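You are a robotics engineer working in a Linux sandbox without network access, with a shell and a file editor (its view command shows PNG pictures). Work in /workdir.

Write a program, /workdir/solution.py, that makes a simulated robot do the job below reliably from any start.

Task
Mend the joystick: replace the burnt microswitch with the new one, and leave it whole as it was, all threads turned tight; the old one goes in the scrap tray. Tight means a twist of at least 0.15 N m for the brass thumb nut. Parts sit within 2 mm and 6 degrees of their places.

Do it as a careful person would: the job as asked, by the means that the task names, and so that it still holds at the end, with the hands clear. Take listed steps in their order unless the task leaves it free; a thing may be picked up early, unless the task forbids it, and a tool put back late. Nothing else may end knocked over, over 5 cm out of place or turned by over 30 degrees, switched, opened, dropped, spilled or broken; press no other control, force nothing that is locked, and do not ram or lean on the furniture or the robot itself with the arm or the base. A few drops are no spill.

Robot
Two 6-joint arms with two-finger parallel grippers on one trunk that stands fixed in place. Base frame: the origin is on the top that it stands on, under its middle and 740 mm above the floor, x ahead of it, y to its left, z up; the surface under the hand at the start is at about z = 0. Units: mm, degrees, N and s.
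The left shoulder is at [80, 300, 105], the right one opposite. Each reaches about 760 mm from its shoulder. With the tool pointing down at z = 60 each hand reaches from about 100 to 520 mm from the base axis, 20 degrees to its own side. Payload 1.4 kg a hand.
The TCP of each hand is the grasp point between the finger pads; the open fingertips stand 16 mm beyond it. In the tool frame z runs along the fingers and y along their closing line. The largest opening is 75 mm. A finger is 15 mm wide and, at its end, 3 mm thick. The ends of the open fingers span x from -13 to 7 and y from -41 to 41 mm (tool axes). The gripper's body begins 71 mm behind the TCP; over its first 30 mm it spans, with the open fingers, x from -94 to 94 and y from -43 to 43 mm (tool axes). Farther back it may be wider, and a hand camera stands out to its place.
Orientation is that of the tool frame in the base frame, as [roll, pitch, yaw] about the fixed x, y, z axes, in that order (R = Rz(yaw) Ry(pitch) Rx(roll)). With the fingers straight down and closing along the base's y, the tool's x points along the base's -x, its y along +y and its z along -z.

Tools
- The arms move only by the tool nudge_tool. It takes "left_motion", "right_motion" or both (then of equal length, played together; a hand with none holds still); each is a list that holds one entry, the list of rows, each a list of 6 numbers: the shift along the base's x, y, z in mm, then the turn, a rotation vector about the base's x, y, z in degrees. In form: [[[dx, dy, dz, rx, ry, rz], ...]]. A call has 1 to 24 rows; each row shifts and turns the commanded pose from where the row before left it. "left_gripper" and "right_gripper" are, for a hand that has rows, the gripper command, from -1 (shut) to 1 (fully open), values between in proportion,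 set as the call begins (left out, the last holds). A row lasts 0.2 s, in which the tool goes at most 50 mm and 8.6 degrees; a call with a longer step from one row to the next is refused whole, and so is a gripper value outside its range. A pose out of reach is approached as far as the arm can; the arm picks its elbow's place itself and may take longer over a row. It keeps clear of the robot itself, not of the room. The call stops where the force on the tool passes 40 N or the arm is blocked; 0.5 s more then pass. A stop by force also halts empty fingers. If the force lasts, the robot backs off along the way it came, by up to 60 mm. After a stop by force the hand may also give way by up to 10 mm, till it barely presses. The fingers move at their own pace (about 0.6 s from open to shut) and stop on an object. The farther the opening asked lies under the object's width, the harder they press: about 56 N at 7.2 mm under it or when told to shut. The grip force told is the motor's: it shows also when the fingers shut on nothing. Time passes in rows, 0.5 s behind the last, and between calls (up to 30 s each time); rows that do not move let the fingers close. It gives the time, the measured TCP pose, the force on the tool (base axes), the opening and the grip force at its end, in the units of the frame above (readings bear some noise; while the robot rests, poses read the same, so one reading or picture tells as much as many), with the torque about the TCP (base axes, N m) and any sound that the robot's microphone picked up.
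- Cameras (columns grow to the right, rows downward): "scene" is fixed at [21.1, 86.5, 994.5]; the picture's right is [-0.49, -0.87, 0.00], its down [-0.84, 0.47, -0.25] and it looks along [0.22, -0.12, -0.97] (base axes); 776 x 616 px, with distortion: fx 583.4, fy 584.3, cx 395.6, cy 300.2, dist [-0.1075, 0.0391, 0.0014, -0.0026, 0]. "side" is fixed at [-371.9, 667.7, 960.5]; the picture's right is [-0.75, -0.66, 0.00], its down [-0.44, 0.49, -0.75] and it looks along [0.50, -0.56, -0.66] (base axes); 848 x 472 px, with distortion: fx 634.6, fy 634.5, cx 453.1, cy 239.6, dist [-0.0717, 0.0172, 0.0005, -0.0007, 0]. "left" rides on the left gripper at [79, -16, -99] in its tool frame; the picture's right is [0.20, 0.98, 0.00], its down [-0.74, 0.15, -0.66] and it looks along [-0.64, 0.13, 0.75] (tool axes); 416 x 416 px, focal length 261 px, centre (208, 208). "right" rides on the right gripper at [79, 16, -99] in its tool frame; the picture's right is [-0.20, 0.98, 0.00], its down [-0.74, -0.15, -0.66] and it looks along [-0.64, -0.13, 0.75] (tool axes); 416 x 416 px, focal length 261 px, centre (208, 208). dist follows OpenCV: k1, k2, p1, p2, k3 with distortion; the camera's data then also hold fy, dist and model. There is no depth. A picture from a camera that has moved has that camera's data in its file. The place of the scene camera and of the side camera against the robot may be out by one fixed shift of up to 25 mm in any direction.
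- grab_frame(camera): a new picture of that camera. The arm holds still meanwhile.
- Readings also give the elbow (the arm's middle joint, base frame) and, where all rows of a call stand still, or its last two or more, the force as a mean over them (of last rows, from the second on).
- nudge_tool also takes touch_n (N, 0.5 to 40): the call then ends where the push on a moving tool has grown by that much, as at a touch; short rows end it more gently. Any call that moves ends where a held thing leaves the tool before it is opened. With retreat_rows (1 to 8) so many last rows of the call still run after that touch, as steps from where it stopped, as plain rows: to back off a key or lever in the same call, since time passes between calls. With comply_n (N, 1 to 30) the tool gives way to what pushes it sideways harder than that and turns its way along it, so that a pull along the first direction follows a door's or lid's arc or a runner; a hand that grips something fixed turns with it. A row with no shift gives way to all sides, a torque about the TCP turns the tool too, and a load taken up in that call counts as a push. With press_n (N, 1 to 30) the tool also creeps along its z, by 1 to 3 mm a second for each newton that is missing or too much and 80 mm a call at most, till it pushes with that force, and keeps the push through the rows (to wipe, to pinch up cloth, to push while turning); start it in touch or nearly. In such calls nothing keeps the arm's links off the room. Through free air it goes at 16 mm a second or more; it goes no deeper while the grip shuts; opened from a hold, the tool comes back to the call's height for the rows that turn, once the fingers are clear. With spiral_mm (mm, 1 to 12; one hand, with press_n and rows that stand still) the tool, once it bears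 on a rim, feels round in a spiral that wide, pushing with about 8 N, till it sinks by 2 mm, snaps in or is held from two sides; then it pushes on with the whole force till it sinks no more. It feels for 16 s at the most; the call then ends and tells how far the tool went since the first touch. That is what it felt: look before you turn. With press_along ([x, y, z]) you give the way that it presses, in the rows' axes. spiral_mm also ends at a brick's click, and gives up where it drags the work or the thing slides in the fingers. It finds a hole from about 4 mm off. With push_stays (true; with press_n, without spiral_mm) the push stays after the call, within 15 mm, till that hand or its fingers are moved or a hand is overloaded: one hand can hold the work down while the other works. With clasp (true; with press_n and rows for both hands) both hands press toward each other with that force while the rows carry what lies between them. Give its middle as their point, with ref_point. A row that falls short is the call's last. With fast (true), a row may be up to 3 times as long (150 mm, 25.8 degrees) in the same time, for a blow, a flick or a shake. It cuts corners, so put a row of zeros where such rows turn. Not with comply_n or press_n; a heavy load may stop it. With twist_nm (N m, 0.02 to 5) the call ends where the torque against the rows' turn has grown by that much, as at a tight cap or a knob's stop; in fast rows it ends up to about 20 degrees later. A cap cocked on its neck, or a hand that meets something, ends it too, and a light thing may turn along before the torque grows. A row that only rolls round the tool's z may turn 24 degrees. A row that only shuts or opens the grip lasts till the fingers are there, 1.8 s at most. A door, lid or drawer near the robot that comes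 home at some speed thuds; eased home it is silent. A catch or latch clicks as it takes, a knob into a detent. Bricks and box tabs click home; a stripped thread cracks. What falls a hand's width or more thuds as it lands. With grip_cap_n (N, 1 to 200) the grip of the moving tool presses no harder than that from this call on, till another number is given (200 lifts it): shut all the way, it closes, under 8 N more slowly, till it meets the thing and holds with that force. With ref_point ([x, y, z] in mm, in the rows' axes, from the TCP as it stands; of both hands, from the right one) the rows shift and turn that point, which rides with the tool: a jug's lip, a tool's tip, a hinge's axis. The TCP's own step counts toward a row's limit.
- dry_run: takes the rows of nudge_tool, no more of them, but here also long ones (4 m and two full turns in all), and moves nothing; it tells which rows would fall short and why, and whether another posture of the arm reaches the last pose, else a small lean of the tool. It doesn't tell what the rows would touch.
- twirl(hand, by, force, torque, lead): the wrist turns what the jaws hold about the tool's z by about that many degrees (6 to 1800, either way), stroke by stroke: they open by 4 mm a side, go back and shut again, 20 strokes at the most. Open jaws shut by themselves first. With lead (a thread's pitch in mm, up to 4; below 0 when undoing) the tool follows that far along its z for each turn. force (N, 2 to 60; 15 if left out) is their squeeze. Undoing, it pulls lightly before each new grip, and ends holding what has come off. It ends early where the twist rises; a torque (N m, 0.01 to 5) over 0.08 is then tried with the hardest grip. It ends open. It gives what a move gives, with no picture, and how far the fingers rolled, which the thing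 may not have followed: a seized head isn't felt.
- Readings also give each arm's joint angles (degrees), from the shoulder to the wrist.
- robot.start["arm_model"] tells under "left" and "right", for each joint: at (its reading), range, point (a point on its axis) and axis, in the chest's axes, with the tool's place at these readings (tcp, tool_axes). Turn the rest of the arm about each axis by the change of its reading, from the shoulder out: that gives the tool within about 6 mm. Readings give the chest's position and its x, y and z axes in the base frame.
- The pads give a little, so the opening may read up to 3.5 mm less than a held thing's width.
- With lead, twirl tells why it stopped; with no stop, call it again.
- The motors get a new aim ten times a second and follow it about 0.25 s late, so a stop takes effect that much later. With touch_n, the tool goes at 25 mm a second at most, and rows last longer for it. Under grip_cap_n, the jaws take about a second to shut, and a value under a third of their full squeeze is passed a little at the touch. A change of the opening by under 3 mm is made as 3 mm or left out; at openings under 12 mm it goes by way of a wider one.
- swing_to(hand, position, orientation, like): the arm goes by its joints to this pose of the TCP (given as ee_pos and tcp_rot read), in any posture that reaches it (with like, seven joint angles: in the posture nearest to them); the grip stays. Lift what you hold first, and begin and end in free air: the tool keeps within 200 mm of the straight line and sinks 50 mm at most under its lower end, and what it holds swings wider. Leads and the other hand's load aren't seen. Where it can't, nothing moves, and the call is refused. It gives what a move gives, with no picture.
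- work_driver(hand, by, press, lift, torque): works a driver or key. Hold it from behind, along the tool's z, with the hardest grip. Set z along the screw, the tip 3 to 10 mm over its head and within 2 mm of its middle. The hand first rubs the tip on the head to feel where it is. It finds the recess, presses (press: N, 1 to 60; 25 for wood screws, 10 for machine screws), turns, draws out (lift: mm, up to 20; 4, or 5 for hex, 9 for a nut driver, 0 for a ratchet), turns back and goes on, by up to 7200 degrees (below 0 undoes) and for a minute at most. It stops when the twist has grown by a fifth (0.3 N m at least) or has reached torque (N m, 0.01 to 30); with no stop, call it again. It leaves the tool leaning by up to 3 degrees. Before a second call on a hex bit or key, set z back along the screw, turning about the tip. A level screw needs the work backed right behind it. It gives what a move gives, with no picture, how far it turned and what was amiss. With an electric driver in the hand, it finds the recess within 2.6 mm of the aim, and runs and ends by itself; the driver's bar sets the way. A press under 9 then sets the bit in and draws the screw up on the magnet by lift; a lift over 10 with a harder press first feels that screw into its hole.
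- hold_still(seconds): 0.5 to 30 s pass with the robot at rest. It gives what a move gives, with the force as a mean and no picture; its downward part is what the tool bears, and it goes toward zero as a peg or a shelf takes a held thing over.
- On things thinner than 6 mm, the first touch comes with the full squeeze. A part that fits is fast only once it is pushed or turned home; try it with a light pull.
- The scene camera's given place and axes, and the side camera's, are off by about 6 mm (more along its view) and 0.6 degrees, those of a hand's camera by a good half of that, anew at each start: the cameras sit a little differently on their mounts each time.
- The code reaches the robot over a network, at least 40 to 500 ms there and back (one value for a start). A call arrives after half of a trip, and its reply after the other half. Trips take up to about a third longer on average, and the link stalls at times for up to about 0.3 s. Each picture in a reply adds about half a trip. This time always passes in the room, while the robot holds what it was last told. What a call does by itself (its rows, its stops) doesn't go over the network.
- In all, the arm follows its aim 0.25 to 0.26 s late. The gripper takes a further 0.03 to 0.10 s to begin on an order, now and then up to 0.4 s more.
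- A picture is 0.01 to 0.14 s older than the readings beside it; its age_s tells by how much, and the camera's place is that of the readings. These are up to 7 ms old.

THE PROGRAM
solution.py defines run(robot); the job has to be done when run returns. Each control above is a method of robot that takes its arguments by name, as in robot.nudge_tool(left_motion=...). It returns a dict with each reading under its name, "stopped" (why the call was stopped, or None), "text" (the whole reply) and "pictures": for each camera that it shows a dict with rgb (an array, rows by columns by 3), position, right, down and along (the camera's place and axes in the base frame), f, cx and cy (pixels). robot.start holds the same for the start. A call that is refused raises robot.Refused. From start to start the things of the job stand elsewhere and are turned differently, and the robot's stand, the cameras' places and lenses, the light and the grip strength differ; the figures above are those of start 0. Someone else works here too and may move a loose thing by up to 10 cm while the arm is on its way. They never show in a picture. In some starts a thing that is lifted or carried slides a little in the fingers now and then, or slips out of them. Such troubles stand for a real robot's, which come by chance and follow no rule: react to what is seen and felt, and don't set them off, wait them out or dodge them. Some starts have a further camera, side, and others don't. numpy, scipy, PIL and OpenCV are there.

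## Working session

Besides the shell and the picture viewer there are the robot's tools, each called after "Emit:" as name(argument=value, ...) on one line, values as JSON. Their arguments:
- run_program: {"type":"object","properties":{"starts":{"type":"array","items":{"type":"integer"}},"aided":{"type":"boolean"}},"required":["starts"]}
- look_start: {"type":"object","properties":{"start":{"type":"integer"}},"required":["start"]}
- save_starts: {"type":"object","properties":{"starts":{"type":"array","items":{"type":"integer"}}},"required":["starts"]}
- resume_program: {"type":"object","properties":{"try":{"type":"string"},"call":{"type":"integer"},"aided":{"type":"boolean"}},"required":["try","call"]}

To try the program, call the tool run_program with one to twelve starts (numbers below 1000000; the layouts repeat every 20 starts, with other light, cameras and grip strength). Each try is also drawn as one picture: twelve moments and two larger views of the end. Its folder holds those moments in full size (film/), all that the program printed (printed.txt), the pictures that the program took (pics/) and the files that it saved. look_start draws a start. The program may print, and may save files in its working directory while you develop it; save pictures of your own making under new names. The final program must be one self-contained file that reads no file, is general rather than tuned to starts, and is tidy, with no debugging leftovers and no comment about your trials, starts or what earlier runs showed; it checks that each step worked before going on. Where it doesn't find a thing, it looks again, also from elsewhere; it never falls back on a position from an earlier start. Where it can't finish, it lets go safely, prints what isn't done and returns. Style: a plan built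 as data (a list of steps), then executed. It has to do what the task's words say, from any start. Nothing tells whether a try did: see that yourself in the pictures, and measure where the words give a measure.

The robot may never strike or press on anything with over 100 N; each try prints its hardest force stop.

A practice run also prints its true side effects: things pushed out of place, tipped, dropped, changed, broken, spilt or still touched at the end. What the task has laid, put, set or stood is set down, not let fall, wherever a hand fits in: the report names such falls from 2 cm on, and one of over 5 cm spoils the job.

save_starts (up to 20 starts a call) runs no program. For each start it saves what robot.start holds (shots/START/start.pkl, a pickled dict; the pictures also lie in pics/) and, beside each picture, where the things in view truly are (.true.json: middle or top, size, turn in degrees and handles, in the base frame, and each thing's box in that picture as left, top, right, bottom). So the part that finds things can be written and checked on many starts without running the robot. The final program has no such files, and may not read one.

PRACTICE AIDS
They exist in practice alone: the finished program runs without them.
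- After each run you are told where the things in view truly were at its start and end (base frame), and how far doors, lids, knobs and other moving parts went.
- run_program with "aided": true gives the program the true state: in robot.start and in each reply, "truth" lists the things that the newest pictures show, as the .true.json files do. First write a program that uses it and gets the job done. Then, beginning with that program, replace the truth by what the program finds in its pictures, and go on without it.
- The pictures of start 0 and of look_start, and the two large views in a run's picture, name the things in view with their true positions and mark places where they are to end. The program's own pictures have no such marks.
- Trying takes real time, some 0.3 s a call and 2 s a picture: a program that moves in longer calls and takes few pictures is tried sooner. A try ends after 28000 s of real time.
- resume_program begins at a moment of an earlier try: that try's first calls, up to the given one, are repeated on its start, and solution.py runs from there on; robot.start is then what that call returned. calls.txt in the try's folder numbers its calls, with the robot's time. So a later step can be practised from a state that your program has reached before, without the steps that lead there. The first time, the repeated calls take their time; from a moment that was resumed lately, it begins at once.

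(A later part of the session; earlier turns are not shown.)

```bash
cd /workdir && cat dev/a_geom.py dev/b_shape.py dev/c_vision.py
```

```text
from dataclasses import dataclass
from itertools import product

import cv2
import numpy as np
from scipy.linalg import block_diag
from scipy.ndimage import gaussian_filter1d, grey_opening, minimum_filter
from scipy.spatial.transform import Rotation

HANDS = ("left", "right")


# ---------------------------------------------------------------- poses (4 x 4; mm, degrees)

def pose(p=(0, 0, 0), turn=(0, 0, 0)):
    T = np.eye(4)
    T[:3, :3] = cv2.Rodrigues(np.radians(np.asarray(turn, float)))[0]
    T[:3, 3] = p
    return T


def flat(x, y, z=0.0, yaw=0.0):
    return pose((x, y, z), (0, 0, yaw))


def inv(T):
    U = np.eye(4)
    U[:3, :3] = T[:3, :3].T
    U[:3, 3] = -T[:3, :3].T @ T[:3, 3]
    return U


def apply(T, points):
    return np.asarray(points, float) @ T[:3, :3].T + T[:3, 3]


def gap(A, B):
    """Shift and turn, in the outer frame's axes, that take pose B to pose A."""
    turn = Rotation.from_matrix(A[:3, :3] @ B[:3, :3].T).as_rotvec(degrees=True)
    return np.r_[A[:3, 3] - B[:3, 3], turn]


def moved(T, step):
    """The pose after a shift and a turn about its own origin, in the outer frame's axes."""
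    step = np.r_[step, np.zeros(6 - len(step))]
    U = pose(turn=step[3:]) @ T
    U[:3, 3] = T[:3, 3] + step[:3]
    return U


def raised(T, height):
    return moved(T, (0, 0, height))


def yaw_of(T):
    return np.degrees(np.arctan2(T[1, 0], T[0, 0]))


def tilt_of(T):
    return np.degrees(np.arccos(np.clip(T[2, 2], -1, 1)))


def wrap(angle, period=360.0):
    return (angle + period / 2) % period - period / 2


def unit(v):
    return v / (np.linalg.norm(v, axis=-1, keepdims=True) + 1e-12)


norm = np.linalg.norm

# ---------------------------------------------------------------- shapes

# Surface colours: hue, hue tolerance, least and most saturation, least and most brightness.
COLOURS = {
    "any": (0, 1e4, -1, 2, -1, 9),
    "grey": (0, 1e4, -1, 0.35, 0.06, 9),
    "white": (0, 1e4, -1, 0.30, 0.30, 9),
    "black": (0, 1e4, -1, 0.30, -1, 0.35),
    "red": (3, 12, 0.25, 2, 0.05, 9),
    "yellow": (50, 12, 0.30, 2, 0.10, 9),
    "brass": (44, 18, 0.15, 2, 0.10, 9),
    "green": (145, 28, 0.22, 2, 0.03, 9),
    "blue": (205, 15, 0.20, 2, 0.10, 9),
    "orange": (24, 10, 0.50, 2, 0.15, 9),
    "brown": (17, 14, 0.40, 2, -1, 0.50),
}
COLOUR = {name: k for k, name in enumerate(COLOURS)}
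COLOUR_TABLE = np.array(list(COLOURS.values()), float)
SHARP, SMOOTH, MARK = range(3)
PLANES = 18
UP = np.array([0.0, 0.0, 1.0])


def rectangle(sx, sy, r=0.0, at=(0, 0), n=3):
    """Outline of a rectangle with rounded corners, anticlockwise."""
    points = []
    for k, (i, j) in enumerate(((1, 1), (-1, 1), (-1, -1), (1, -1))):
        for a in np.radians(90 * k + np.linspace(0, 90, n + 1 if r else 1)):
            points.append((i * (sx / 2 - r) + r * np.cos(a), j * (sy / 2 - r) + r * np.sin(a)))
    return np.array(points) + at


def circle(r, at=(0, 0), n=16):
    a = np.arange(n) * 2 * np.pi / n
    return r * 2 / (1 + np.cos(np.pi / n) * 0.5 + np.cos(np.pi / n) ** 0.5 * 0.5) * np.c_[np.cos(a), np.sin(a)] + at


class Shape:
    """A rigid thing as convex solids, which hide things, and short pieces of edge."""

    def __init__(self, piece=6.0):
        self.piece = piece
        self.edge_rows, self.solid_rows = [], []
        self.corners = []

    def edge(self, a, b, n1, n2, kind=SHARP, inside="any"):
        a, b = np.asarray(a, float), np.asarray(b, float)
        n = max(1, int(norm(b - a) / self.piece + 0.513))
        for k in range(n):
            self.edge_rows.append(np.r_[a + (b - a) * (k + 0.5) / n, (b - a) / (2 * n), n1, n2, kind, COLOUR[inside]])

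    def solid(self, planes, colour, corners):
        spare = np.tile([0, 0, 1, 1e6], (PLANES - len(planes), 1))
        self.solid_rows.append((np.vstack([planes, spare]), COLOUR[colour]))
        self.corners.append(np.asarray(corners, float))

    def prism(self, outline, z0, z1, colour, top=True, foot=True, sides=True):
        after = np.roll(outline, -1, axis=0)
        along = unit(after - outline)
        out = np.c_[along[:, 1], -along[:, 0], np.zeros(len(along))]
        for k, (a, b) in enumerate(zip(outline, after)):
            if top:
                self.edge((*a, z1), (*b, z1), out[k], UP)
            if foot:
                self.edge((*a, z0), (*b, z0), out[k], -UP)
            if sides:
                self.edge((*a, z0), (*a, z1), out[k], out[k - 1], SHARP if out[k] @ out[k - 1] < 0.5 else SMOOTH)
        walls = np.c_[out, np.sum(out[:, :2] * outline, axis=1)]
        corners = [(*p, z) for p in outline for z in (z0, z1)]
        self.solid(np.vstack([[0, 0, 1, z1], [0, 0, -1, -z0], walls]), colour, corners)
        return self

    def loft(self, rings, colour):
        """A body through rings of four corners each, anticlockwise, from the lowest to the highest."""
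        for k, (low, high) in enumerate(zip(rings, rings[1:])):
            out = unit(np.cross(np.roll(low, -1, axis=0) - low, high - low))
            for i in range(4):
                self.edge(low[i], high[i], out[i], out[i - 1])
                if k == len(rings) - 2:
                    self.edge(high[i], high[(i + 1) % 4], out[i], UP)
            ends = [[0, 0, 1, high[0, 2]], [0, 0, -1, -low[0, 2]]]
            self.solid(np.vstack([ends, np.c_[out, np.sum(out * low, axis=1)]]), colour, np.vstack([low, high]))
        return self

    def mark(self, outline, z, inside="any", facing=UP):
        """The rim of a hole or a label on a level face."""
        for a, b in zip(outline, np.roll(outline, -1, axis=0)):
            self.edge((*a, z), (*b, z), facing, unit(np.r_[a[1] - b[1], b[0] - a[0], 0]), MARK, inside)
        return self

    def done(self, heart=(0, 0, 0)):
        self.heart = np.array(heart, float)
        rows = np.array(self.edge_rows).reshape(-1, 14)
        self.mid, self.half, self.n1, self.n2 = (rows[:, k:k + 3] for k in (0, 3, 6, 9))
        self.kind, self.inside = rows[:, 12].astype(int), rows[:, 13].astype(int)
        self.planes = np.array([planes for planes, _ in self.solid_rows])
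        self.colours = np.array([colour for _, colour in self.solid_rows])
        centres = np.array([(c.min(0) + c.max(0)) / 2 for c in self.corners])
        self.balls = np.c_[centres, [norm(c - m, axis=1).max() for c, m in zip(self.corners, centres)]]
        return self

    def distance(self, points):
        """No point is nearer to it than this."""
        rough = norm(points[:, None] - self.balls[:, :3], axis=2).min(axis=0) - self.balls[:, 3]
        planes = self.planes[rough < 30]
        if not len(planes):
            return 30.0
        return (planes[..., :3] @ points.T - planes[..., 3:]).max(axis=1).min()

    def hit(self, origin, rays):
        """Depth, colour and face number of what each ray meets first."""
        depth, colour = np.full(len(rays), np.inf), np.zeros(len(rays), int)
        face = np.full(len(rays), -1)
        to_ball = self.balls[:, :3] - origin
        near = np.sum(to_ball ** 2, axis=1) - (unit(rays) @ to_ball.T) ** 2 <= self.balls[:, 3] ** 2
        for k in np.flatnonzero(near.any(axis=0)):
            i = np.flatnonzero(near[:, k])
            speed = rays[i] @ self.planes[k, :, :3].T
            speed[np.abs(speed) < 1e-12] = 1e-12
            t = (self.planes[k, :, 3] - self.planes[k, :, :3] @ origin) / speed
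            entries = np.where(speed < 0, t, -np.inf)
            enter, leave = entries.max(axis=1), np.where(speed > 0, t, np.inf).min(axis=1)
            first = (enter < leave) & (enter > 0) & (enter < depth[i])
            depth[i[first]], colour[i[first]] = enter[first], self.colours[k]
            face[i[first]] = k * PLANES + entries.argmax(axis=1)[first]
        return depth, colour, face


# ---------------------------------------------------------------- fitting shapes to pictures

def likeness(rgb, colour):
    """How well colours (1 is white) pass for the surface colours with these numbers, from 0 to 1."""
    rgb = np.maximum(rgb, 0).astype(np.float32)
    hsv = cv2.cvtColor(rgb.reshape(-1, 1, 3), cv2.COLOR_RGB2HSV).reshape(rgb.shape)
    hue, spread, s0, s1, v0, v1 = np.moveaxis(COLOUR_TABLE[colour], -1, 0)
    value = hsv[..., 2]
    saturation = hsv[..., 1] * value / (value + 0.05)
    off = (np.maximum(np.abs(wrap(hsv[..., 0] - hue)) - spread, 0) / 8) ** 2
    off = off + (np.maximum(np.maximum(s0 - saturation, saturation - s1), 0) / 0.08) ** 2
    off = off + (np.maximum(np.maximum(v0 - value, value - v1), 0) / (0.03 + 0.2 * value)) ** 2
    return np.exp(-0.5 * off)


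class Picture:
    """A hand camera's picture. Shapes are given to it with their poses in the camera's frame."""

    def __init__(self, data):
        self.rgb = np.ascontiguousarray(data["rgb"] / 255.0, np.float32)
        self.f = data["f"]
        self.centre = np.array([data["cx"], data["cy"]]) - 0.5
        self.size = np.array(self.rgb.shape[1::-1])
        self.read_pose = np.eye(4)
        axes = np.array([data["right"], data["down"], data["along"]]).T
        self.read_pose[:3, :3] = Rotation.from_matrix(axes).as_matrix()
        self.read_pose[:3, 3] = data["position"]

    def project(self, points):
        return points[..., :2] / np.maximum(points[..., 2:], 1.0) * self.f + self.centre

    def rays(self, pixels):
        return np.concatenate([(pixels - self.centre) / self.f, np.ones((*pixels.shape[:-1], 1))], axis=-1)

    def grid(self, step):
        return np.stack(np.meshgrid(*(np.arange(step / 2, n, step) for n in self.size)), axis=-1)

    def within(self, pixels, margin=2):
        return np.all((pixels >= margin) & (pixels <= self.size - 1 - margin), axis=-1)

    def sample(self, pixels):
        grid = pixels.reshape(len(pixels), -1, 2).astype(np.float32)
        colours = cv2.remap(self.rgb, grid[..., 0], grid[..., 1], cv2.INTER_LINEAR, borderMode=cv2.BORDER_REPLICATE)
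        return colours.reshape(*pixels.shape[:-1], 3)

    def trace(self, pixels, bodies):
        """Depth, colour, face and body number of what the pixels should show."""
        rays = self.rays(pixels)
        depth = np.full(len(rays), np.inf)
        colour, face, body = np.zeros(len(rays), int), np.full(len(rays), -1), np.full(len(rays), -1)
        for k, (shape, T) in enumerate(bodies):
            d, c, f = shape.hit(inv(T)[:3, 3], rays @ T[:3, :3])
            nearer = d < depth
            depth[nearer], colour[nearer], face[nearer], body[nearer] = d[nearer], c[nearer], f[nearer], k
        return depth, colour, face, body


class Outline:
    """The pieces of edge of some bodies that a picture should show, and the edges found near them."""

    def __init__(self, picture, bodies, others, reach, veils=()):
        mid, half, n1, n2 = (np.vstack([getattr(s, name) @ T[:3, :3].T for s, T in bodies])
                             for name in ("mid", "half", "n1", "n2"))
        mid += np.vstack([np.tile(T[:3, 3], (len(s.mid), 1)) for s, T in bodies])
        kind, inside = (np.concatenate([getattr(s, name) for s, _ in bodies]) for name in ("kind", "inside"))
        f1, f2 = -np.sum(n1 * unit(mid), axis=1), -np.sum(n2 * unit(mid), axis=1)
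        facing = np.select([kind == SHARP, kind == SMOOTH], [np.maximum(f1, f2) > 0, f1 * f2 < 0], f1 > 0.1)
        at = picture.project(mid)
        span = picture.project(mid + half) - at
        keep = np.flatnonzero(facing & (mid[:, 2] > 15) & picture.within(at, 4) & (norm(span, axis=1) > 0.4))
        across = unit(span[keep]) @ [[0, 1], [-1, 0]]
        probes = np.vstack([at[keep], at[keep] - 1.5 * across, at[keep] + 1.5 * across])
        depth, colour, face, body = (a.reshape(3, -1) for a in picture.trace(probes, [*bodies, *others]))
        z = mid[keep, 2]
        marked = kind[keep] == MARK
        seen = depth[0] > z - 1.0
        seen &= marked | (face[1] != face[2]) | (body[1] != body[2])
        seen &= np.all((body[1:] < len(bodies)) | (depth[1:] > z - 8), axis=0)
        for shift in ((0, 0), (4, 0), (-4, 0), (0, 4)) if veils else ():
            seen &= picture.trace(at[keep] + shift, veils)[0] > z
        inward = np.sum((picture.project(mid[keep] + n2[keep]) - at[keep]) * across, axis=1) > 0
        colour[1] = np.where(marked & ~inward, inside[keep], colour[1])
        colour[2] = np.where(marked & inward, inside[keep], colour[2])
        self.index = keep = keep[seen]
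        self.points, self.at, self.span, self.across = mid[keep], at[keep], span[keep], across[seen]
        self.colours = colour[1:, seen]
        crease = (self.colours[0] == self.colours[1]) & (self.colours[0] != COLOUR["any"])
        self.weight = np.minimum(norm(self.span, axis=1) / 3.0, 1.0) * np.where(crease, 0.35, 1.0)
        self.picture = picture
        if len(keep):
            self.find_edges(reach)

    def find_edges(self, reach, most=6):
        steps = np.arange(-reach - 3, reach + 3.01, 0.5)
        count = np.arange(len(self.at))[:, None]
        line = self.at[:, None] + steps[:, None] * self.across[:, None]
        band = line[:, :, None] + np.linspace(-0.8, 0.8, 5)[:, None] * self.span[:, None, None]
        profile = self.picture.sample(band).mean(axis=2)
        slope = norm(gaussian_filter1d(profile, 1.4, axis=1, order=1), axis=2) * 2
        slope *= self.picture.within(line, 1)
        before, after = profile[:, :-8], profile[:, 8:]
        left, middle, right = slope[:, 3:-5], slope[:, 4:-4], slope[:, 5:-3]
        strength = (middle / (0.012 + 0.07 * np.maximum(before.max(axis=2), after.max(axis=2)))) ** 3
        worth = strength / (1 + strength) * ((middle > left) & (middle >= right))
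        worth *= 0.1 + 0.9 * likeness(before, self.colours[0][:, None])
        worth *= 0.1 + 0.9 * likeness(after, self.colours[1][:, None])
        place = steps[4:-4] + 0.25 * (left - right) / np.minimum(left - 2 * middle + right, -1e-9)
        best = np.argsort(-worth, axis=1)[:, :most + reach // 4]
        self.worth = worth[count, best]
        self.place = np.where(self.worth > 0, place[count, best], 0.0)

    def contrast(self):
        """The usual step in colour across the pieces that part two colours; a thin line makes none."""
        steps = np.array([2.0, 3.0, 4.0, 5.0, 6.0])[:, None] * self.across[:, None]
        sides = [np.median(np.sqrt(self.picture.sample(self.at[:, None] + side * steps)), axis=1) for side in (1, -1)]
        return np.median(np.r_[norm(sides[0] - sides[1], axis=1)[self.colours[0] != self.colours[1]], 0])

    def rates(self, frame):
        """Pixels that each piece goes across itself for a shift or turn of the bodies in that frame's axes."""
        x, y, z = self.points.T
        u, v = self.across.T
        by_shift = self.picture.f * np.c_[u / z, v / z, -(u * x + v * y) / z ** 2]
        by_turn = np.radians(np.cross(self.points - frame[:3, 3], by_shift))
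        return np.c_[by_shift @ frame[:3, :3], by_turn @ frame[:3, :3]]

    def match(self, offsets, blur):
        """Score of the pieces at these offsets, with the edge that each is drawn to and how firmly."""
        near = self.worth * np.exp(-0.5 * ((self.place - offsets[..., None]) / blur) ** 2)
        total = near.sum(axis=-1)
        aim = (near * self.place).sum(axis=-1) / (total + 1e-12)
        score = np.log1p(np.minimum(total, 1.0) / 0.08) @ self.weight
        return score, aim, self.weight * total / (total + 0.08)


@dataclass
class Fit:
    """Where a frame lies in the camera's frame, and how much of the outline was found there."""
    T: np.ndarray
    share: float = 0.0
    amount: float = 0.0
    step: np.ndarray = None        # from the guess, in its own axes
    sureness: np.ndarray = None    # inverse covariance of what the picture tells about that step
    told: np.ndarray = None        # the sureness times the step that the picture alone tells
    outline: Outline = None

    @property
    def good(self):
        return self.share > 0.42 and self.amount > 4


def fit(picture, parts, guess, doubt, others=(), veils=(), evidence=0.35):
    """Fit parts (shapes with poses in a frame) to a picture.

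    guess is the frame's pose in the camera's frame; doubt is the covariance of its shift and turn in its own axes.
    """
    spread = np.linalg.cholesky(doubt + 1e-8 * np.eye(6))
    state, outline = np.zeros(6), None
    random = np.random.default_rng(0)
    for stage in range(4):
        T = guess @ pose(*np.split(spread @ state, 2))
        bodies = [(shape, T @ place) for shape, place in parts]
        outline = Outline(picture, bodies, others, 3, veils)
        if len(outline.at) < 6:
            return Fit(guess)
        rates = outline.rates(T) @ spread
        sway = np.sqrt(np.mean(np.sum(rates ** 2, axis=1)))
        starts, blurs = state[None], (0.9, 0.7, 0.6, 0.6)
        if stage == 0 or (stage == 1 and sway > 4):
            scale = 1.0 if stage == 0 else 2.5 / sway
            outline.find_edges(int(np.clip(3.5 * sway * scale + 2, 4, 48)))
            starts, blur = seek(outline, rates, state, scale, sway * scale, random, evidence)
            blurs = np.geomspace(blur, 0.8, 8)
        for blur in blurs:
            _, aim, grip = outline.match((starts - state) @ rates.T, blur)
            pull = rates.T * grip[:, None] * evidence / blur ** 2
            starts = np.linalg.solve(pull @ rates + np.eye(6), pull @ (aim + rates @ state)[..., None])[..., 0]
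        score, _, grip = outline.match((starts - state) @ rates.T, blurs[-1])
        best = np.argmax(evidence * score - 0.5 * np.sum(starts ** 2, axis=1))
        state, grip = starts[best], grip[best]
    rates = outline.rates(T)
    sureness = rates.T * grip @ rates * evidence / 0.6 ** 2
    step = spread @ state
    told = np.linalg.solve(spread.T, state) + sureness @ step
    return Fit(guess @ pose(*np.split(step, 2)), grip.sum() / outline.weight.sum(), grip.sum(), step, sureness, told, outline)


def seek(outline, rates, state, scale, sway, random, evidence):
    """The most promising of many trial states."""
    blur = float(np.clip(sway / 4, 1.0, 3.0))
    steps = np.arange(-52, 52.01, 0.5)
    near = outline.worth[:, None] * np.exp(-0.5 * ((outline.place[:, None] - steps[:, None]) / blur) ** 2)
    table = np.log1p(np.minimum(near.sum(axis=2), 1.0) / 0.08) * outline.weight[:, None]
    trials = state + scale * random.normal(size=(int(np.clip(400 * sway, 200, 4000)), 6)) * 1.2
    trials[0] = state
    cells = np.clip(np.rint(((trials - state) @ rates.T + 52) * 2).astype(int), 0, len(steps) - 1)
    score = evidence * table[np.arange(len(table)), cells].sum(axis=1) - 0.5 * np.sum(trials ** 2, axis=1)
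    return trials[np.r_[0, np.argsort(-score)[:24]]], blur


def paint(picture, bodies, others):
    """How well the pixels that the bodies should cover have their colours: for each colour (share, pixels)."""
    corners = picture.project(np.vstack([apply(T, np.vstack(shape.corners)) for shape, T in bodies]))
    low, high = (np.clip(end, 0, picture.size - 1) for end in (corners.min(axis=0), corners.max(axis=0)))
    step = max(0.7, norm(high - low) / 120)
    pixels = np.stack(np.meshgrid(*(np.arange(a, b + 0.1, step) for a, b in zip(low, high))), axis=-1).reshape(-1, 2)
    _, colour, _, body = picture.trace(pixels, [*bodies, *others])
    like, own = likeness(picture.sample(pixels), colour), (body >= 0) & (body < len(bodies))
    return {name: (like[own & (colour == k)].mean(), np.sum(own & (colour == k)) * step ** 2)
            for name, k in COLOUR.items() if name != "any" and np.any(own & (colour == k))}


def stands_out(picture, body, others):
    """The share of a body's pixels whose colours hardly occur round it on the same background, nor belong to that."""
    corners = picture.project(apply(body[1], np.vstack(body[0].corners)))
    middle = corners.mean(axis=0)
    offsets = np.random.default_rng(0).uniform(-1, 1, (1500, 2)) * norm(corners - middle, axis=1).max() * 1.8
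    offsets = offsets[picture.within(middle + offsets)]
    own = picture.trace(middle + offsets, [body, *others])[3] == 0
    around = picture.trace(middle + 0.75 * offsets, [body])[3] < 0
    if min(own.sum(), around.sum()) < 10:
        return 0.5
    _, colour, _, behind = picture.trace(middle + offsets, others)
    rgb, same = picture.sample(middle + offsets), behind[own, None] == behind[around]
    alike = same & (norm(np.sqrt(rgb[own, None]) - np.sqrt(rgb[around]), axis=2) < 0.07)
    belong = (colour >= COLOUR["white"]) & (colour != COLOUR["orange"]) & (likeness(rgb, colour) > 0.5)
    return np.mean(~belong[own] & (alike.sum(axis=1) <= 0.02 * same.sum(axis=1)))


def paint_share(painted):
    """One figure for all colours, in which small patches count as much as large ones."""
    shares, weights = np.array([(share, min(area / 20, 1)) for share, area in painted.values()] + [(0, 0.01)]).T
    return shares @ weights / weights.sum()
```

```bash
cd /workdir && cat dev/d_parts.py dev/e_arm.py dev/f_hand.py
```

```text
# ---------------------------------------------------------------- the hand and the joystick's parts

FINGER = ((-60, -70, 5.9, 3.8, 28), (-48, -62.2, 5.9, 3.1, 22.3), (-25, -41.2, 5.9, 1.74, 12.6),
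          (-12.1, -28.9, 5.75, 0.69, 7.4), (14.35, -5.9, 5.7, 0.0, 2.75))   # z, x from, x to, y from, y to
TIP = 14.35


def finger_shape(side):
    rings = []
    for z, x0, x1, inner, outer in FINGER:
        y0, y1 = sorted((side * inner, side * outer))
        rings.append(np.array([(x1, y1, z), (x0, y1, z), (x0, y0, z), (x1, y0, z)]))
    return Shape(4).loft(rings, "black").done()


FINGERS = {side: finger_shape(side) for side in (1, -1)}
PALM = Shape().prism(rectangle(100, 150, at=(-28, 0)), -100, -60, "black").done()
WHOLE_HAND = (Shape().prism(rectangle(195, 150, at=(3, 0)), -260, -60, "any")
              .prism(rectangle(80, 130, at=(-32, 0)), -60, TIP, "any").done())


def fingers_at(width):
    return [(shape, flat(0, side * width / 2)) for side, shape in FINGERS.items()]


def block(*spans):
    """Points on the faces of a box."""
    grid = np.stack(np.meshgrid(*(np.linspace(a, b, int((b - a) / 22) + 2) for a, b in spans)), axis=-1).reshape(-1, 3)
    return grid[np.any((grid == grid.min(axis=0)) | (grid == grid.max(axis=0)), axis=1)]


HAND_BODY = np.vstack([block((-82, 36), (-48, 48), (-130, -70)), block((50, 100), (-38, 38), (-130, -78)),
                       block((-100, -82), (-45, 45), (-80, -58)), block((-95, 5), (-42, 42), (-260, -150))])
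WRIST_BALL = 62 * unit(block(*[(-11, 11)] * 3))   # round each of the wrist's joints


def hand_hull(width):
    return np.vstack([HAND_BODY, *(apply(T, np.vstack([s.mid[::2], *s.corners])) for s, T in fingers_at(width))])


# The robot stops where one of these balls on a hand (x, y, z, radius) would meet a rod of its body (ends, radius).
# They are given for the left hand.
HAND_BALLS = np.array([(1, 60, -57, 22), (6, -62, -55, 18), (-47, 30, -62, 54), (-85, -59, -68, 31), (90, -19, -109, 27),
                       (-75, 2, -127, 50), (-7, 36, -5, 30), (-6, -34, -8, 33), (-44, -20, -72, 64), (45, -9, -101, 20),
                       (109, -28, -62, 0), (-153, 33, -226, 20)], float)
BODY_RODS = np.array([(36, 0, 0, -158, 0, 500, 8), (0, 0, 0, 0, 0, 32, 39), (60, 300, 0, 60, 300, 101, 51),
                      (74, 217, 50, 74, 383, 50, 13), (74, 217, 20, 74, 383, 20, 13)], float)
OTHER_ELBOW, ELBOW_ROOM = np.array([95, -316, 368]), 145   # of the arm that rests; the wrist stays that far from it


def nominal_mount(hand):
    side = 1 if hand == "left" else -1
    axes = np.array([[side * 0.203, 0.979, 0], [-0.738, side * 0.153, -0.657], [-0.644, side * 0.133, 0.754]])
    T = pose((79.15, -16.4 * side, -99.3))
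    T[:3, :3] = Rotation.from_matrix(axes.T).as_matrix()
    return T


# Heights in the joystick, from its underside.
HOUSING_TOP, LINK_SEAT, GATE_SEAT, GUARD_SEAT, NUT_SEAT, STUD_TOP = 77.6, 87.6, 94.6, 103.6, 111.6, 118.5
STUD_Y, PEG_HEIGHT, PITCH = 45.0, 9.0, 1.0
SWITCH_SEATS = [flat(0, 0, HOUSING_TOP, yaw) @ flat(0, 25) for yaw in (0, 90, 180, 270)]
BOARD_TOP, TRAY_FLOOR = 10.0, 4.0


@dataclass(eq=False)
class Kind:
    """A kind of thing. Its frame lies in the middle of its underside, and it is gripped across its x."""
    shape: Shape
    size: tuple = ()
    colour: str = "any"
    label: tuple = ()            # size of a patch in the middle of its top
    symmetry: float = 180        # the turn after which it looks the same; 0 if it is round
    decks: tuple = ()            # heights at which something may come to lie on it
    rests: tuple = (0,)          # the angles by which it is tipped when it lies on one face or another
    axis: tuple = (1, 0, 0)      # that it is tipped about
    leans: tuple = ()            # of the tool that grips it, the best first
    room: float = 14             # how much wider than it the jaws open
    tip_gap: float = 2.8         # of the fingertips over what it stands on
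    give: float = 0.3            # by which the tool's axes may be off, in degrees
    across: tuple = ()           # the most and the least that it measures, if it can be gripped across its y too

    @property
    def large(self):
        return min(self.size[:2]) > 40

    def extent(self, rest):
        return np.abs(pose(turn=np.multiply(self.axis, rest))[:3, :3]) @ self.size

    def lying(self, rest, tipped=0):
        """Its pose over the origin at one of its rests; from there it may be tipped up about an edge."""
        T = flat(0, 0, self.extent(rest)[2] / 2) @ pose(turn=np.multiply(self.axis, rest)) @ flat(0, 0, -self.size[2] / 2)
        edge = pose(np.sign(tipped) * np.cross(self.axis, UP) * self.extent(rest) / 2)
        return edge @ pose(turn=np.multiply(self.axis, tipped)) @ inv(edge) @ T


def joystick_kind():
    s = Shape().prism(rectangle(100, 150), 0, 8, "grey")
    for k in (1, -1):
        s.prism(rectangle(60, 5, at=(0, k * 62.5)), 8, 65, "grey", top=False)
        for j in (1, -1):
            s.prism(circle(4, (j * 20, k * 62), 8), 66.6, 68, "grey", foot=False)
        s.prism(circle(5.6, (0, k * STUD_Y), 12), HOUSING_TOP, LINK_SEAT, "white", foot=False)
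        s.prism(circle(2.9, (0, k * STUD_Y), 8), LINK_SEAT, STUD_TOP - 0.5, "any", foot=False)
    s.prism(rectangle(65, 135), 65, 66.6, "grey", top=False, sides=False)
    s.prism(rectangle(70.4, 106.4, 2, n=2), 66.6, HOUSING_TOP - 1, "white")
    s.prism(circle(11.5), HOUSING_TOP, 86.3, "black").prism(circle(6, n=12), 86.3, 103, "black", foot=False)
    return Kind(s.done((0, 0, 90)), (70, 106, HOUSING_TOP), "white", decks=(8, HOUSING_TOP, STUD_TOP))


def plate_kind(colour, height, windows):
    s = Shape().prism(rectangle(56, 106, 4.5), 5, height, colour)
    for k in (1, -1):
        foot, hole = rectangle(40, 14, at=(0, k * STUD_Y)), circle(3.7, (0, k * STUD_Y), 12)
        s.prism(foot, 0, 5, colour, top=False).mark(foot, 5, colour, -UP).mark(hole, height).mark(hole, 0, facing=-UP)
    for window in windows:
        s.mark(window, height).mark(window, 5, facing=-UP)
    return Kind(s.done((0, 0, height - 1)), (56, 106, height), colour, decks=(height,), rests=(0, 180),
                leans=(10, 18, 26), tip_gap=min(height - 2, 5.5))


def switch_kind(colour, label):
    s = Shape(3).prism(rectangle(28, 16, 1.5, n=1), 0, 10, colour)
    s.prism(rectangle(13.5, 8.4), 10, 10.02, label, foot=False, sides=False)
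    for k in (1, -1):
        hole = circle(2, (k * 10.6, k * 4.5), 6)
        s.mark(hole, 10).mark(hole, 0, facing=-UP)
    for x in (-6, 5):
        s.prism(rectangle(0.8, 5, at=(x, 10.5)), 3, 7, "brass")
    s.prism(rectangle(21, 0.7, at=(-0.5, -10.8)), 3, 7, "any").prism(rectangle(4, 2, at=(5, -9)), 3.5, 6.5, "red")
    return Kind(s.done((0, 0, 8)), (28, 16, 10), colour, (13, 8), symmetry=360, decks=(10,),
                rests=(0, 180, 90, -90), axis=(0, 1, 0), leans=(14, 22, 6, 30, -8, 38, -20), room=10, across=(24, 16))


def nut_kind():
    s = Shape().prism(circle(12), 3, 12.5, "brass", foot=False).mark(circle(12), 3, "brass", -UP)
    s.prism(circle(9.5), 0, 3, "brass", top=False, foot=False, sides=False).mark(circle(9.5), 0, "brass", -UP)
    s.mark(circle(3, n=8), 0, facing=-UP)
    return Kind(s.done((0, 0, 10)), (24, 24, 12.5), "brass", symmetry=0, rests=(0, 180, 90, -90),
                leans=(0,), room=16, tip_gap=4.2, give=9)


def tray_kind():
    s = Shape().prism(rectangle(90, 70, 7), 0, TRAY_FLOOR, "orange", top=False, sides=False)
    for k in (1, -1):
        s.prism(rectangle(80, 3, at=(0, k * 33.5)), 0, 22, "orange", foot=False, sides=False)
        s.prism(rectangle(3, 60, at=(k * 43.5, 0)), 0, 22, "orange", foot=False, sides=False)
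    return Kind(s.done((0, 0, 15)), (90, 70, 22), "orange", decks=(TRAY_FLOOR,))


def stand_kind():
    s = Shape().prism(circle(45, n=8), 0, 45, "any")
    for y in (300, -300):
        s.prism(circle(45, (60, y), 8), 0, 130, "any").prism(rectangle(70, 200, at=(60, y)), 0, 14, "any")
    return Kind(s.done())


def beyond_kind():
    """The room round the board, in its frame, that belongs to the leaflet, the wall and other things."""
    s = Shape(200).prism(rectangle(200, 500, at=(275, 0)), 0, 270, "any")
    for y in (490, -490):
        s.prism(rectangle(500, 300, at=(100, y)), 0, 65, "any")
    return Kind(s.prism(rectangle(500, 100, at=(0, -695)), 0, 600, "any").done())


JOYSTICK, TRAY, NUT, STAND, BEYOND = joystick_kind(), tray_kind(), nut_kind(), stand_kind(), beyond_kind()
GUARD = plate_kind("red", 8, [rectangle(30, 4, at=(0, k * 10)) for k in range(-2, 3)])
GATE = plate_kind("yellow", 9, [rectangle(24, 24)])
LINK = plate_kind("green", 7, [circle(13)])
SWITCH, BURNT_SWITCH = switch_kind("black", "white"), switch_kind("brown", "black")
BOARD = Kind(Shape(20).prism(rectangle(260, 600), 0, BOARD_TOP - 0.2, "any", top=False, sides=False)
             .prism(rectangle(260, 600), BOARD_TOP - 0.2, BOARD_TOP, "blue", foot=False, sides=False).done(),
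             (260, 600, BOARD_TOP), "blue", decks=(BOARD_TOP,))

# ---------------------------------------------------------------- arm kinematics

JOINTS = [0, 1, 3, 4, 5, 6]


class Chain:
    def __init__(self, start, hand):
        model = start["arm_model"][hand]
        self.at = np.array(model["at"])[JOINTS]
        self.range = np.array(model["range"], float)[JOINTS]
        self.range[3] += (2, -2)   # a command just beyond the wrist's end takes the tool far off its place
        self.points = np.array(model["point"])[JOINTS] + start["chest position"]
        self.axes = unit(np.array(model["axis"])[JOINTS])
        self.tool = pose(np.array(model["tcp"]) + start["chest position"])
        self.tool[:3, :3] = Rotation.from_matrix(np.array(model["tool_axes"]).T).as_matrix()

    def frames(self, q):
        """The tool's pose, and a point on each joint's axis with that axis."""
        R, p = np.eye(3), np.zeros(3)
        points, axes = np.empty((6, 3)), np.empty((6, 3))
        for k in range(6):
            points[k], axes[k] = R @ self.points[k] + p, R @ self.axes[k]
            R = R @ cv2.Rodrigues(self.axes[k] * np.radians(q[k] - self.at[k]))[0]
            p = points[k] - R @ self.points[k]
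        T = np.eye(4)
        T[:3, :3], T[:3, 3] = R, p
        return T @ self.tool, points, axes

    def forward(self, q):
        return self.frames(q)[0]

    def jacobian(self, q):
        T, points, axes = self.frames(q)
        return T, np.vstack([np.radians(np.cross(axes, T[:3, 3] - points).T), axes.T])

    def inverse(self, T, q):
        """Joint angles for a pose, from q on; None if it is out of reach."""
        q = np.array(q, float)
        for _ in range(30):
            now, J = self.jacobian(q)
            miss = gap(T, now)
            if np.abs(miss).max() < 2e-3:
                return q
            step = np.linalg.solve(J.T @ J + 1e-4 * np.eye(6), J.T @ miss)
            q += step * min(1.0, 25 / np.abs(step).max())
        return None


# ---------------------------------------------------------------- one arm with its gripper and camera

FRICTION_LAG = np.array([0.2, 0.45, 0.42, 0.23, 0.2, 0.32])   # degrees that a joint trails its command
GEAR_PLAY = np.array([0.14, 0.03, 0.03, 0.03, 0.03, 0.03])   # degrees that a link trails its motor

# What the readings miss: joint offsets, the arm's stand, the tool's seat, gear play and a remainder of the place.
ERROR_MEAN = np.r_[0, 0.4, 0, 0.6, 0, 0, 2.5, 0, 0, 0, -0.35, 0, 0, 0, -1.5, 0, 0, 0, -GEAR_PLAY, np.zeros(6)]
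ERROR_SPREAD = np.r_[0.5, 0.8, 0.8, 2.4, 1.8, 2.6, 3.5, 3.5, 1.5, 0.4, 0.4, 0.5, 1, 1, 1, 0.4, 0.4, 0.4,
                     0.05, 0.03, 0.03, 0.03, 0.03, 0.03, 0.7, 0.7, 0.7, 0.25, 0.25, 0.25]
REMAINDER = slice(24, 30)
ALLOWANCE = np.array([4, 4, 4, 1, 1, 1])


class Trouble(Exception):
    """A step did not go as it should."""


class Belief:
    """How far the arms' errors and the things' poses may be off, as one covariance."""

    def __init__(self):
        self.doubt, self.members = np.zeros((0, 0)), []

    def enrol(self, member, doubt):
        self.members.append(member)
        self.doubt = block_diag(self.doubt, doubt)
        return np.arange(len(self.doubt) - len(doubt), len(self.doubt))

    def loosen(self, span, spread, kept=1.0):
        self.doubt[span] *= kept
        self.doubt[:, span] *= kept
        self.doubt[span, span] += np.square(spread)


def carry(frame, point):
    """Takes a shift and turn in a frame's own axes to the shift and turn of a point in the outer axes."""
    R = frame[:3, :3]
    return np.block([[R, np.radians(np.cross(R.T, point - frame[:3, 3]).T)], [np.zeros((3, 3)), R]])


def tool_at(p, yaw, lean=0.0):
    """The tool with its fingers down and its camera looking toward yaw; lean swings the fingers that way."""
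    return pose(p, (0, 0, yaw)) @ pose(turn=(0, 180 - lean, 0))


def heading(T):
    """The way that the tool's camera looks, seen from above."""
    return np.degrees(np.arctan2(T[..., 1, 1], T[..., 0, 1])) - 90


def eased(count):
    """Shares of a way for that many rows, with a soft start and end."""
    shares = np.linspace(0, 1, count + 1)[1:]
    return 0.5 * shares + 0.25 * (1 - np.cos(np.pi * shares))


def between(A, B, share):
    return moved(A, gap(B, A) * share)


class Hand:
    """Moves by true poses of the tool: it learns from pictures how far the readings are off."""

    def __init__(self, robot, name, belief):
        self.robot, self.name, self.belief = robot, name, belief
        self.side = 1 if name == "left" else -1
        self.chain = Chain(robot.start, name)
        self.q = np.array(robot.start[name + "_joint angles"])[JOINTS]
        spread = np.diag(ERROR_SPREAD)   # the tool's place is read far better than its joints' offsets alone would leave it
        spread[6:8, :6] = -self.chain.jacobian(self.q)[1][:2] * ERROR_SPREAD[:6]
        self.error, self.span = ERROR_MEAN.copy(), belief.enrol(self, spread @ spread.T)
        self.lag = np.c_[np.zeros(6), FRICTION_LAG]
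        self.lag_doubt = np.array([np.diag([0.3, 0.15]) ** 2] * 6)
        self.play, self.allowance = np.zeros(6), np.zeros(6)
        self.read(robot.start)
        self.lose_command()
        self.mount, self.mount_weight = nominal_mount(name), 0.0
        self.held = None

    # --- readings

    def read(self, reply):
        T = pose(reply[self.name + "_ee_pos"])
        T[:3, :3] = Rotation.from_euler("xyz", reply[self.name + "_tcp_rot"], degrees=True).as_matrix()
        q = self.chain.inverse(T, np.array(reply[self.name + "_joint angles"])[JOINTS])
        self.play = np.clip(self.play + (q - self.q) / GEAR_PLAY, -1, 1)
        kept = np.exp(-norm(q - self.q) / 40)
        self.error[REMAINDER] *= kept
        self.belief.loosen(self.span[REMAINDER], ERROR_SPREAD[REMAINDER] * np.sqrt(1 - kept ** 2), kept)
        self.q, self.reply = q, reply
        self.width = reply[self.name + "_grip_width"]
        self.force = np.array(reply[self.name + "_contact_force"])
        self.squeeze = reply[self.name + "_gripper_force"]
        self.twist = reply[self.name + "_ft_torque"][2]

    def adjust(self, step):
        self.error += step

    def lose_command(self, way=0):
        """After a row that falls short, the command is only known to be near the arm, or ahead the way it went."""
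        self.command = self.chain.forward(self.q + way * self.lag[:, 1])
        self.lag[:, 0] = 0
        self.lag_doubt[:, 0, 1] = self.lag_doubt[:, 1, 0] = 0
        self.lag_doubt[:, 0, 0] = 1.0

    def true_pose(self, q=None, play=None):
        q, play = self.q if q is None else q, self.play if play is None else play
        joints, stand, seat, plays, remainder = self.error.reshape(5, 6)
        foot = pose(self.chain.points[0])
        T = self.chain.forward(q + joints + plays * play) @ pose(seat[:3], seat[3:])
        return moved(moved(foot, stand) @ inv(foot) @ T, remainder)

    def error_rates(self):
        T, J = self.chain.jacobian(self.q)
        return np.hstack([J, carry(pose(self.chain.points[0]), T[:3, 3]), carry(T, T[:3, 3]), J * self.play, np.eye(6)])

    def bearing(self, point):
        x, y = point[:2] - self.chain.points[0, :2]
        return np.degrees(np.arctan2(y, x))

    def distance(self, point):
        return norm(point[:2] - self.chain.points[0, :2])

    def body_room(self, q):
        """How far the hand surely stays from where the robot would stop it, at these joint readings."""
        mirror, (tool, joints, _) = np.array([1, self.side, 1]), self.chain.frames(q)
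        balls = apply(tool, HAND_BALLS[:, :3] * mirror) * mirror
        offsets, along = balls[:, None] - BODY_RODS[:, :3], BODY_RODS[:, 3:6] - BODY_RODS[:, :3]
        shares = np.clip(np.sum(offsets * along, axis=2) / np.sum(along ** 2, axis=1), 0, 1)
        return min(np.min(norm(offsets - shares[..., None] * along, axis=2) - HAND_BALLS[:, 3:] - BODY_RODS[:, 6]) - 10,
                   norm(joints[3:5] * mirror - OTHER_ELBOW, axis=1).min() - ELBOW_ROOM)

    def joints_for(self, T, q=None, play=None, give=0.2, margin=1.2):
        """Readings of the joints that put the tool truly at a pose, its axes within give degrees; else None."""
        if q is None:
            bearing, senses = self.bearing(T[:3, 3]), np.sign(self.chain.axes[:, 2])
            q = [senses[0] * bearing, 20, 85, 60, 90, senses[5] * wrap(heading(T) - bearing)]
        low, high = (self.chain.range + [margin, -margin]).T
        q, weights = np.clip(q, low, high), np.array([1, 1, 1, 0.1, 0.1, 0.1])
        for _ in range(25):
            miss = gap(T, self.true_pose(q, play))
            J = self.chain.jacobian(q)[1] * weights[:, None]
            for _ in range(3):
                step = np.linalg.solve(J.T @ J + 1e-5 * np.eye(6), J.T @ (miss * weights))
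                blocked = ((q <= low) & (step < 0)) | ((q >= high) & (step > 0))
                if not blocked.any():
                    break
                J[:, blocked] = 0
            if np.abs(step).max() < 0.003:
                break
            q = np.clip(q + step * min(1.0, 25 / np.abs(step).max()), low, high)
        return q if norm(miss[:3]) < 0.3 and norm(miss[3:]) < give else None

    def joints_along(self, poses):
        """Joint readings for one pose after another, with the gears' play taken up."""
        path, q, play = [], self.q, self.play
        for T in poses:
            aim = self.joints_for(T, q, play, give=16)
            if aim is None:
                raise Trouble(f"the {self.name} arm does not reach")
            slid = np.clip(play + (aim - q) / GEAR_PLAY, -1, 1)
            q, play = aim - self.error[18:24] * (slid - play), slid
            path.append(q)
        return path

    # --- moving

    def send(self, commands, opening=None, **options):
        """Play commanded poses as rows. Tells whether all were played."""
        rows = [gap(B, A).tolist() for A, B in zip([self.command, *commands], commands)]
        if opening is not None:
            options[self.name + "_gripper"] = float(np.clip(opening / 37.5 - 1, -1, 1))
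        self.read(self.robot.nudge_tool(**{self.name + "_motion": [rows]}, **options))
        self.command = commands[-1]
        cut_short = self.reply["stopped"] or any("out of reach" in key for key in self.reply)
        if cut_short:
            self.lose_command()
        if self.held and self.squeeze < 2.5:
            part = self.held
            part.lose()
            raise Trouble(f"the {part.name} slipped out of the fingers")
        return not cut_short

    def follow(self, path, free=True, steady=False, wait=0, **options):
        """Go through joint readings, a row each, with each joint's command led by its friction.

        A free move touches nothing, so it shows that friction. A steady one keeps the leads as they are.
        """
        lead, last, way = self.chain.inverse(self.command, self.q) - self.q, self.q.copy(), np.zeros(6)
        longest = 3 if options.get("fast") else 1
        commands = [self.command] * wait
        for q in path:
            going = np.abs(q - last) > 0.04
            way[going], last[going] = np.sign(q - last)[going], q[going]
            lead = lead if steady else np.where(way != 0, self.lag[:, 0] + way * self.lag[:, 1], lead)
            command = self.chain.forward(np.clip(last + lead, *(self.chain.range + [0.3, -0.3]).T))
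            before = commands[-1] if commands else self.command
            step = gap(command, before)
            parts = int(max(norm(step[:3]) / 49, norm(step[3:]) / 8.5) / longest) + 1
            commands += [between(before, command, (k + 1) / parts) for k in range(parts)]
        start = self.q
        for k in range(0, len(commands), 24):
            if not self.send(commands[k:k + 24], **options):
                return False
        if free:
            self.learn_lag(last + lead - self.q, way, norm(self.q - start))
        return True

    def learn_lag(self, seen, way, travel):
        if np.abs((seen - self.lag[:, 0] - way * self.lag[:, 1]) * way).max() > 1.0:
            if norm(self.force) < 4:
                self.lose_command(way)
            return
        self.lag_doubt += np.diag([0.02 ** 2 + (0.004 * travel) ** 2, 0.025 ** 2 + (0.001 * travel) ** 2])
        for k in np.flatnonzero(way):
            h = np.array([1, way[k]])
            gain = self.lag_doubt[k] @ h / (h @ self.lag_doubt[k] @ h + 0.08 ** 2)
            self.lag[k] += gain * (seen[k] - h @ self.lag[k])
            self.lag_doubt[k] -= np.outer(gain, h @ self.lag_doubt[k])
        self.lag[:, 1] = np.clip(self.lag[:, 1], 0.3 * FRICTION_LAG, 2.5 * FRICTION_LAG)

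    def line(self, T, pace=20.0, **options):
        """Go straight to a true pose, at about pace mm a row."""
        here = self.true_pose()
        step = gap(T, here)
        count = int(np.ceil(1.3 * max(norm(step[:3]) / pace, norm(step[3:]) / 6) + 0.7))
        return self.follow(self.joints_along([between(here, T, share) for share in eased(count)]), **options)

    def sweep(self, way, **options):
        """Go through joint readings without a halt."""
        way, self.allowance = np.array([self.q, *way]), np.zeros(6)
        lengths = [0.0]
        for a, b in zip(way, way[1:]):
            step = gap(self.chain.forward(a), self.chain.forward(b))
            lengths.append(lengths[-1] + max(norm(step[:3]) / 36, norm(step[3:]) / 6.4, np.abs(a - b).max() / 8, 1e-3))
        reached = eased(int(lengths[-1] * 1.05) + 2) * lengths[-1]
        return self.follow(np.array([np.interp(reached, lengths, column) for column in way.T]).T, **options)

    def come_down(self, T):
        """Go to a true pose from a little above, with every joint under way, so that each time it ends alike.

        It allows for how it missed the last times at this place.
        """
        end = self.joints_along([raised(T, 7), moved(T, self.allowance)])[1]
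        J, back = self.chain.jacobian(end)[1], np.array([0.7, -1.2, -1.2, 0, 0, 1.5])
        back[3:5] = np.clip(-np.linalg.solve(J[:2, 3:5], J[:2, :3] @ back[:3]), -3, 3)
        self.follow([*np.linspace(self.q, end + back, 4)[1:], *(end + back * (1 - s) for s in eased(5))], free=False)
        gain = 0.4 if self.allowance.any() else 0.75
        self.allowance = np.clip(self.allowance + gain * gap(T, self.true_pose()), -ALLOWANCE, ALLOWANCE)

    def jaws(self, opening, **options):
        self.send([self.command], opening, **options)
        return self.width

    # --- seeing

    def look(self):
        """A picture taken with the arm at rest."""
        for _ in range(3):
            picture = Picture(self.robot.grab_frame(camera=self.name)["pictures"][self.name])
            expected = self.chain.forward(self.q) @ nominal_mount(self.name)
            if norm(gap(picture.read_pose, expected)[:3]) < 2.5:
                break
            self.send([self.command])
        return picture

    def camera(self):
        return self.true_pose() @ self.mount

    def own_parts(self):
        """The fingers and the palm in the camera's frame."""
        return [(shape, inv(self.mount) @ T) for shape, T in [*fingers_at(max(self.width, 0)), (PALM, np.eye(4))]]

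    def find_mount(self, picture):
        """Where the camera sits on the hand, from the fingers' outline."""
        found = fit(picture, fingers_at(self.width), inv(nominal_mount(self.name)), np.diag([3, 3, 3, 0.25, 0.25, 0.25]) ** 2)
        if found.share > 0.3:
            self.mount_weight += found.amount
            self.mount = between(self.mount, inv(found.T), found.amount / self.mount_weight)
```

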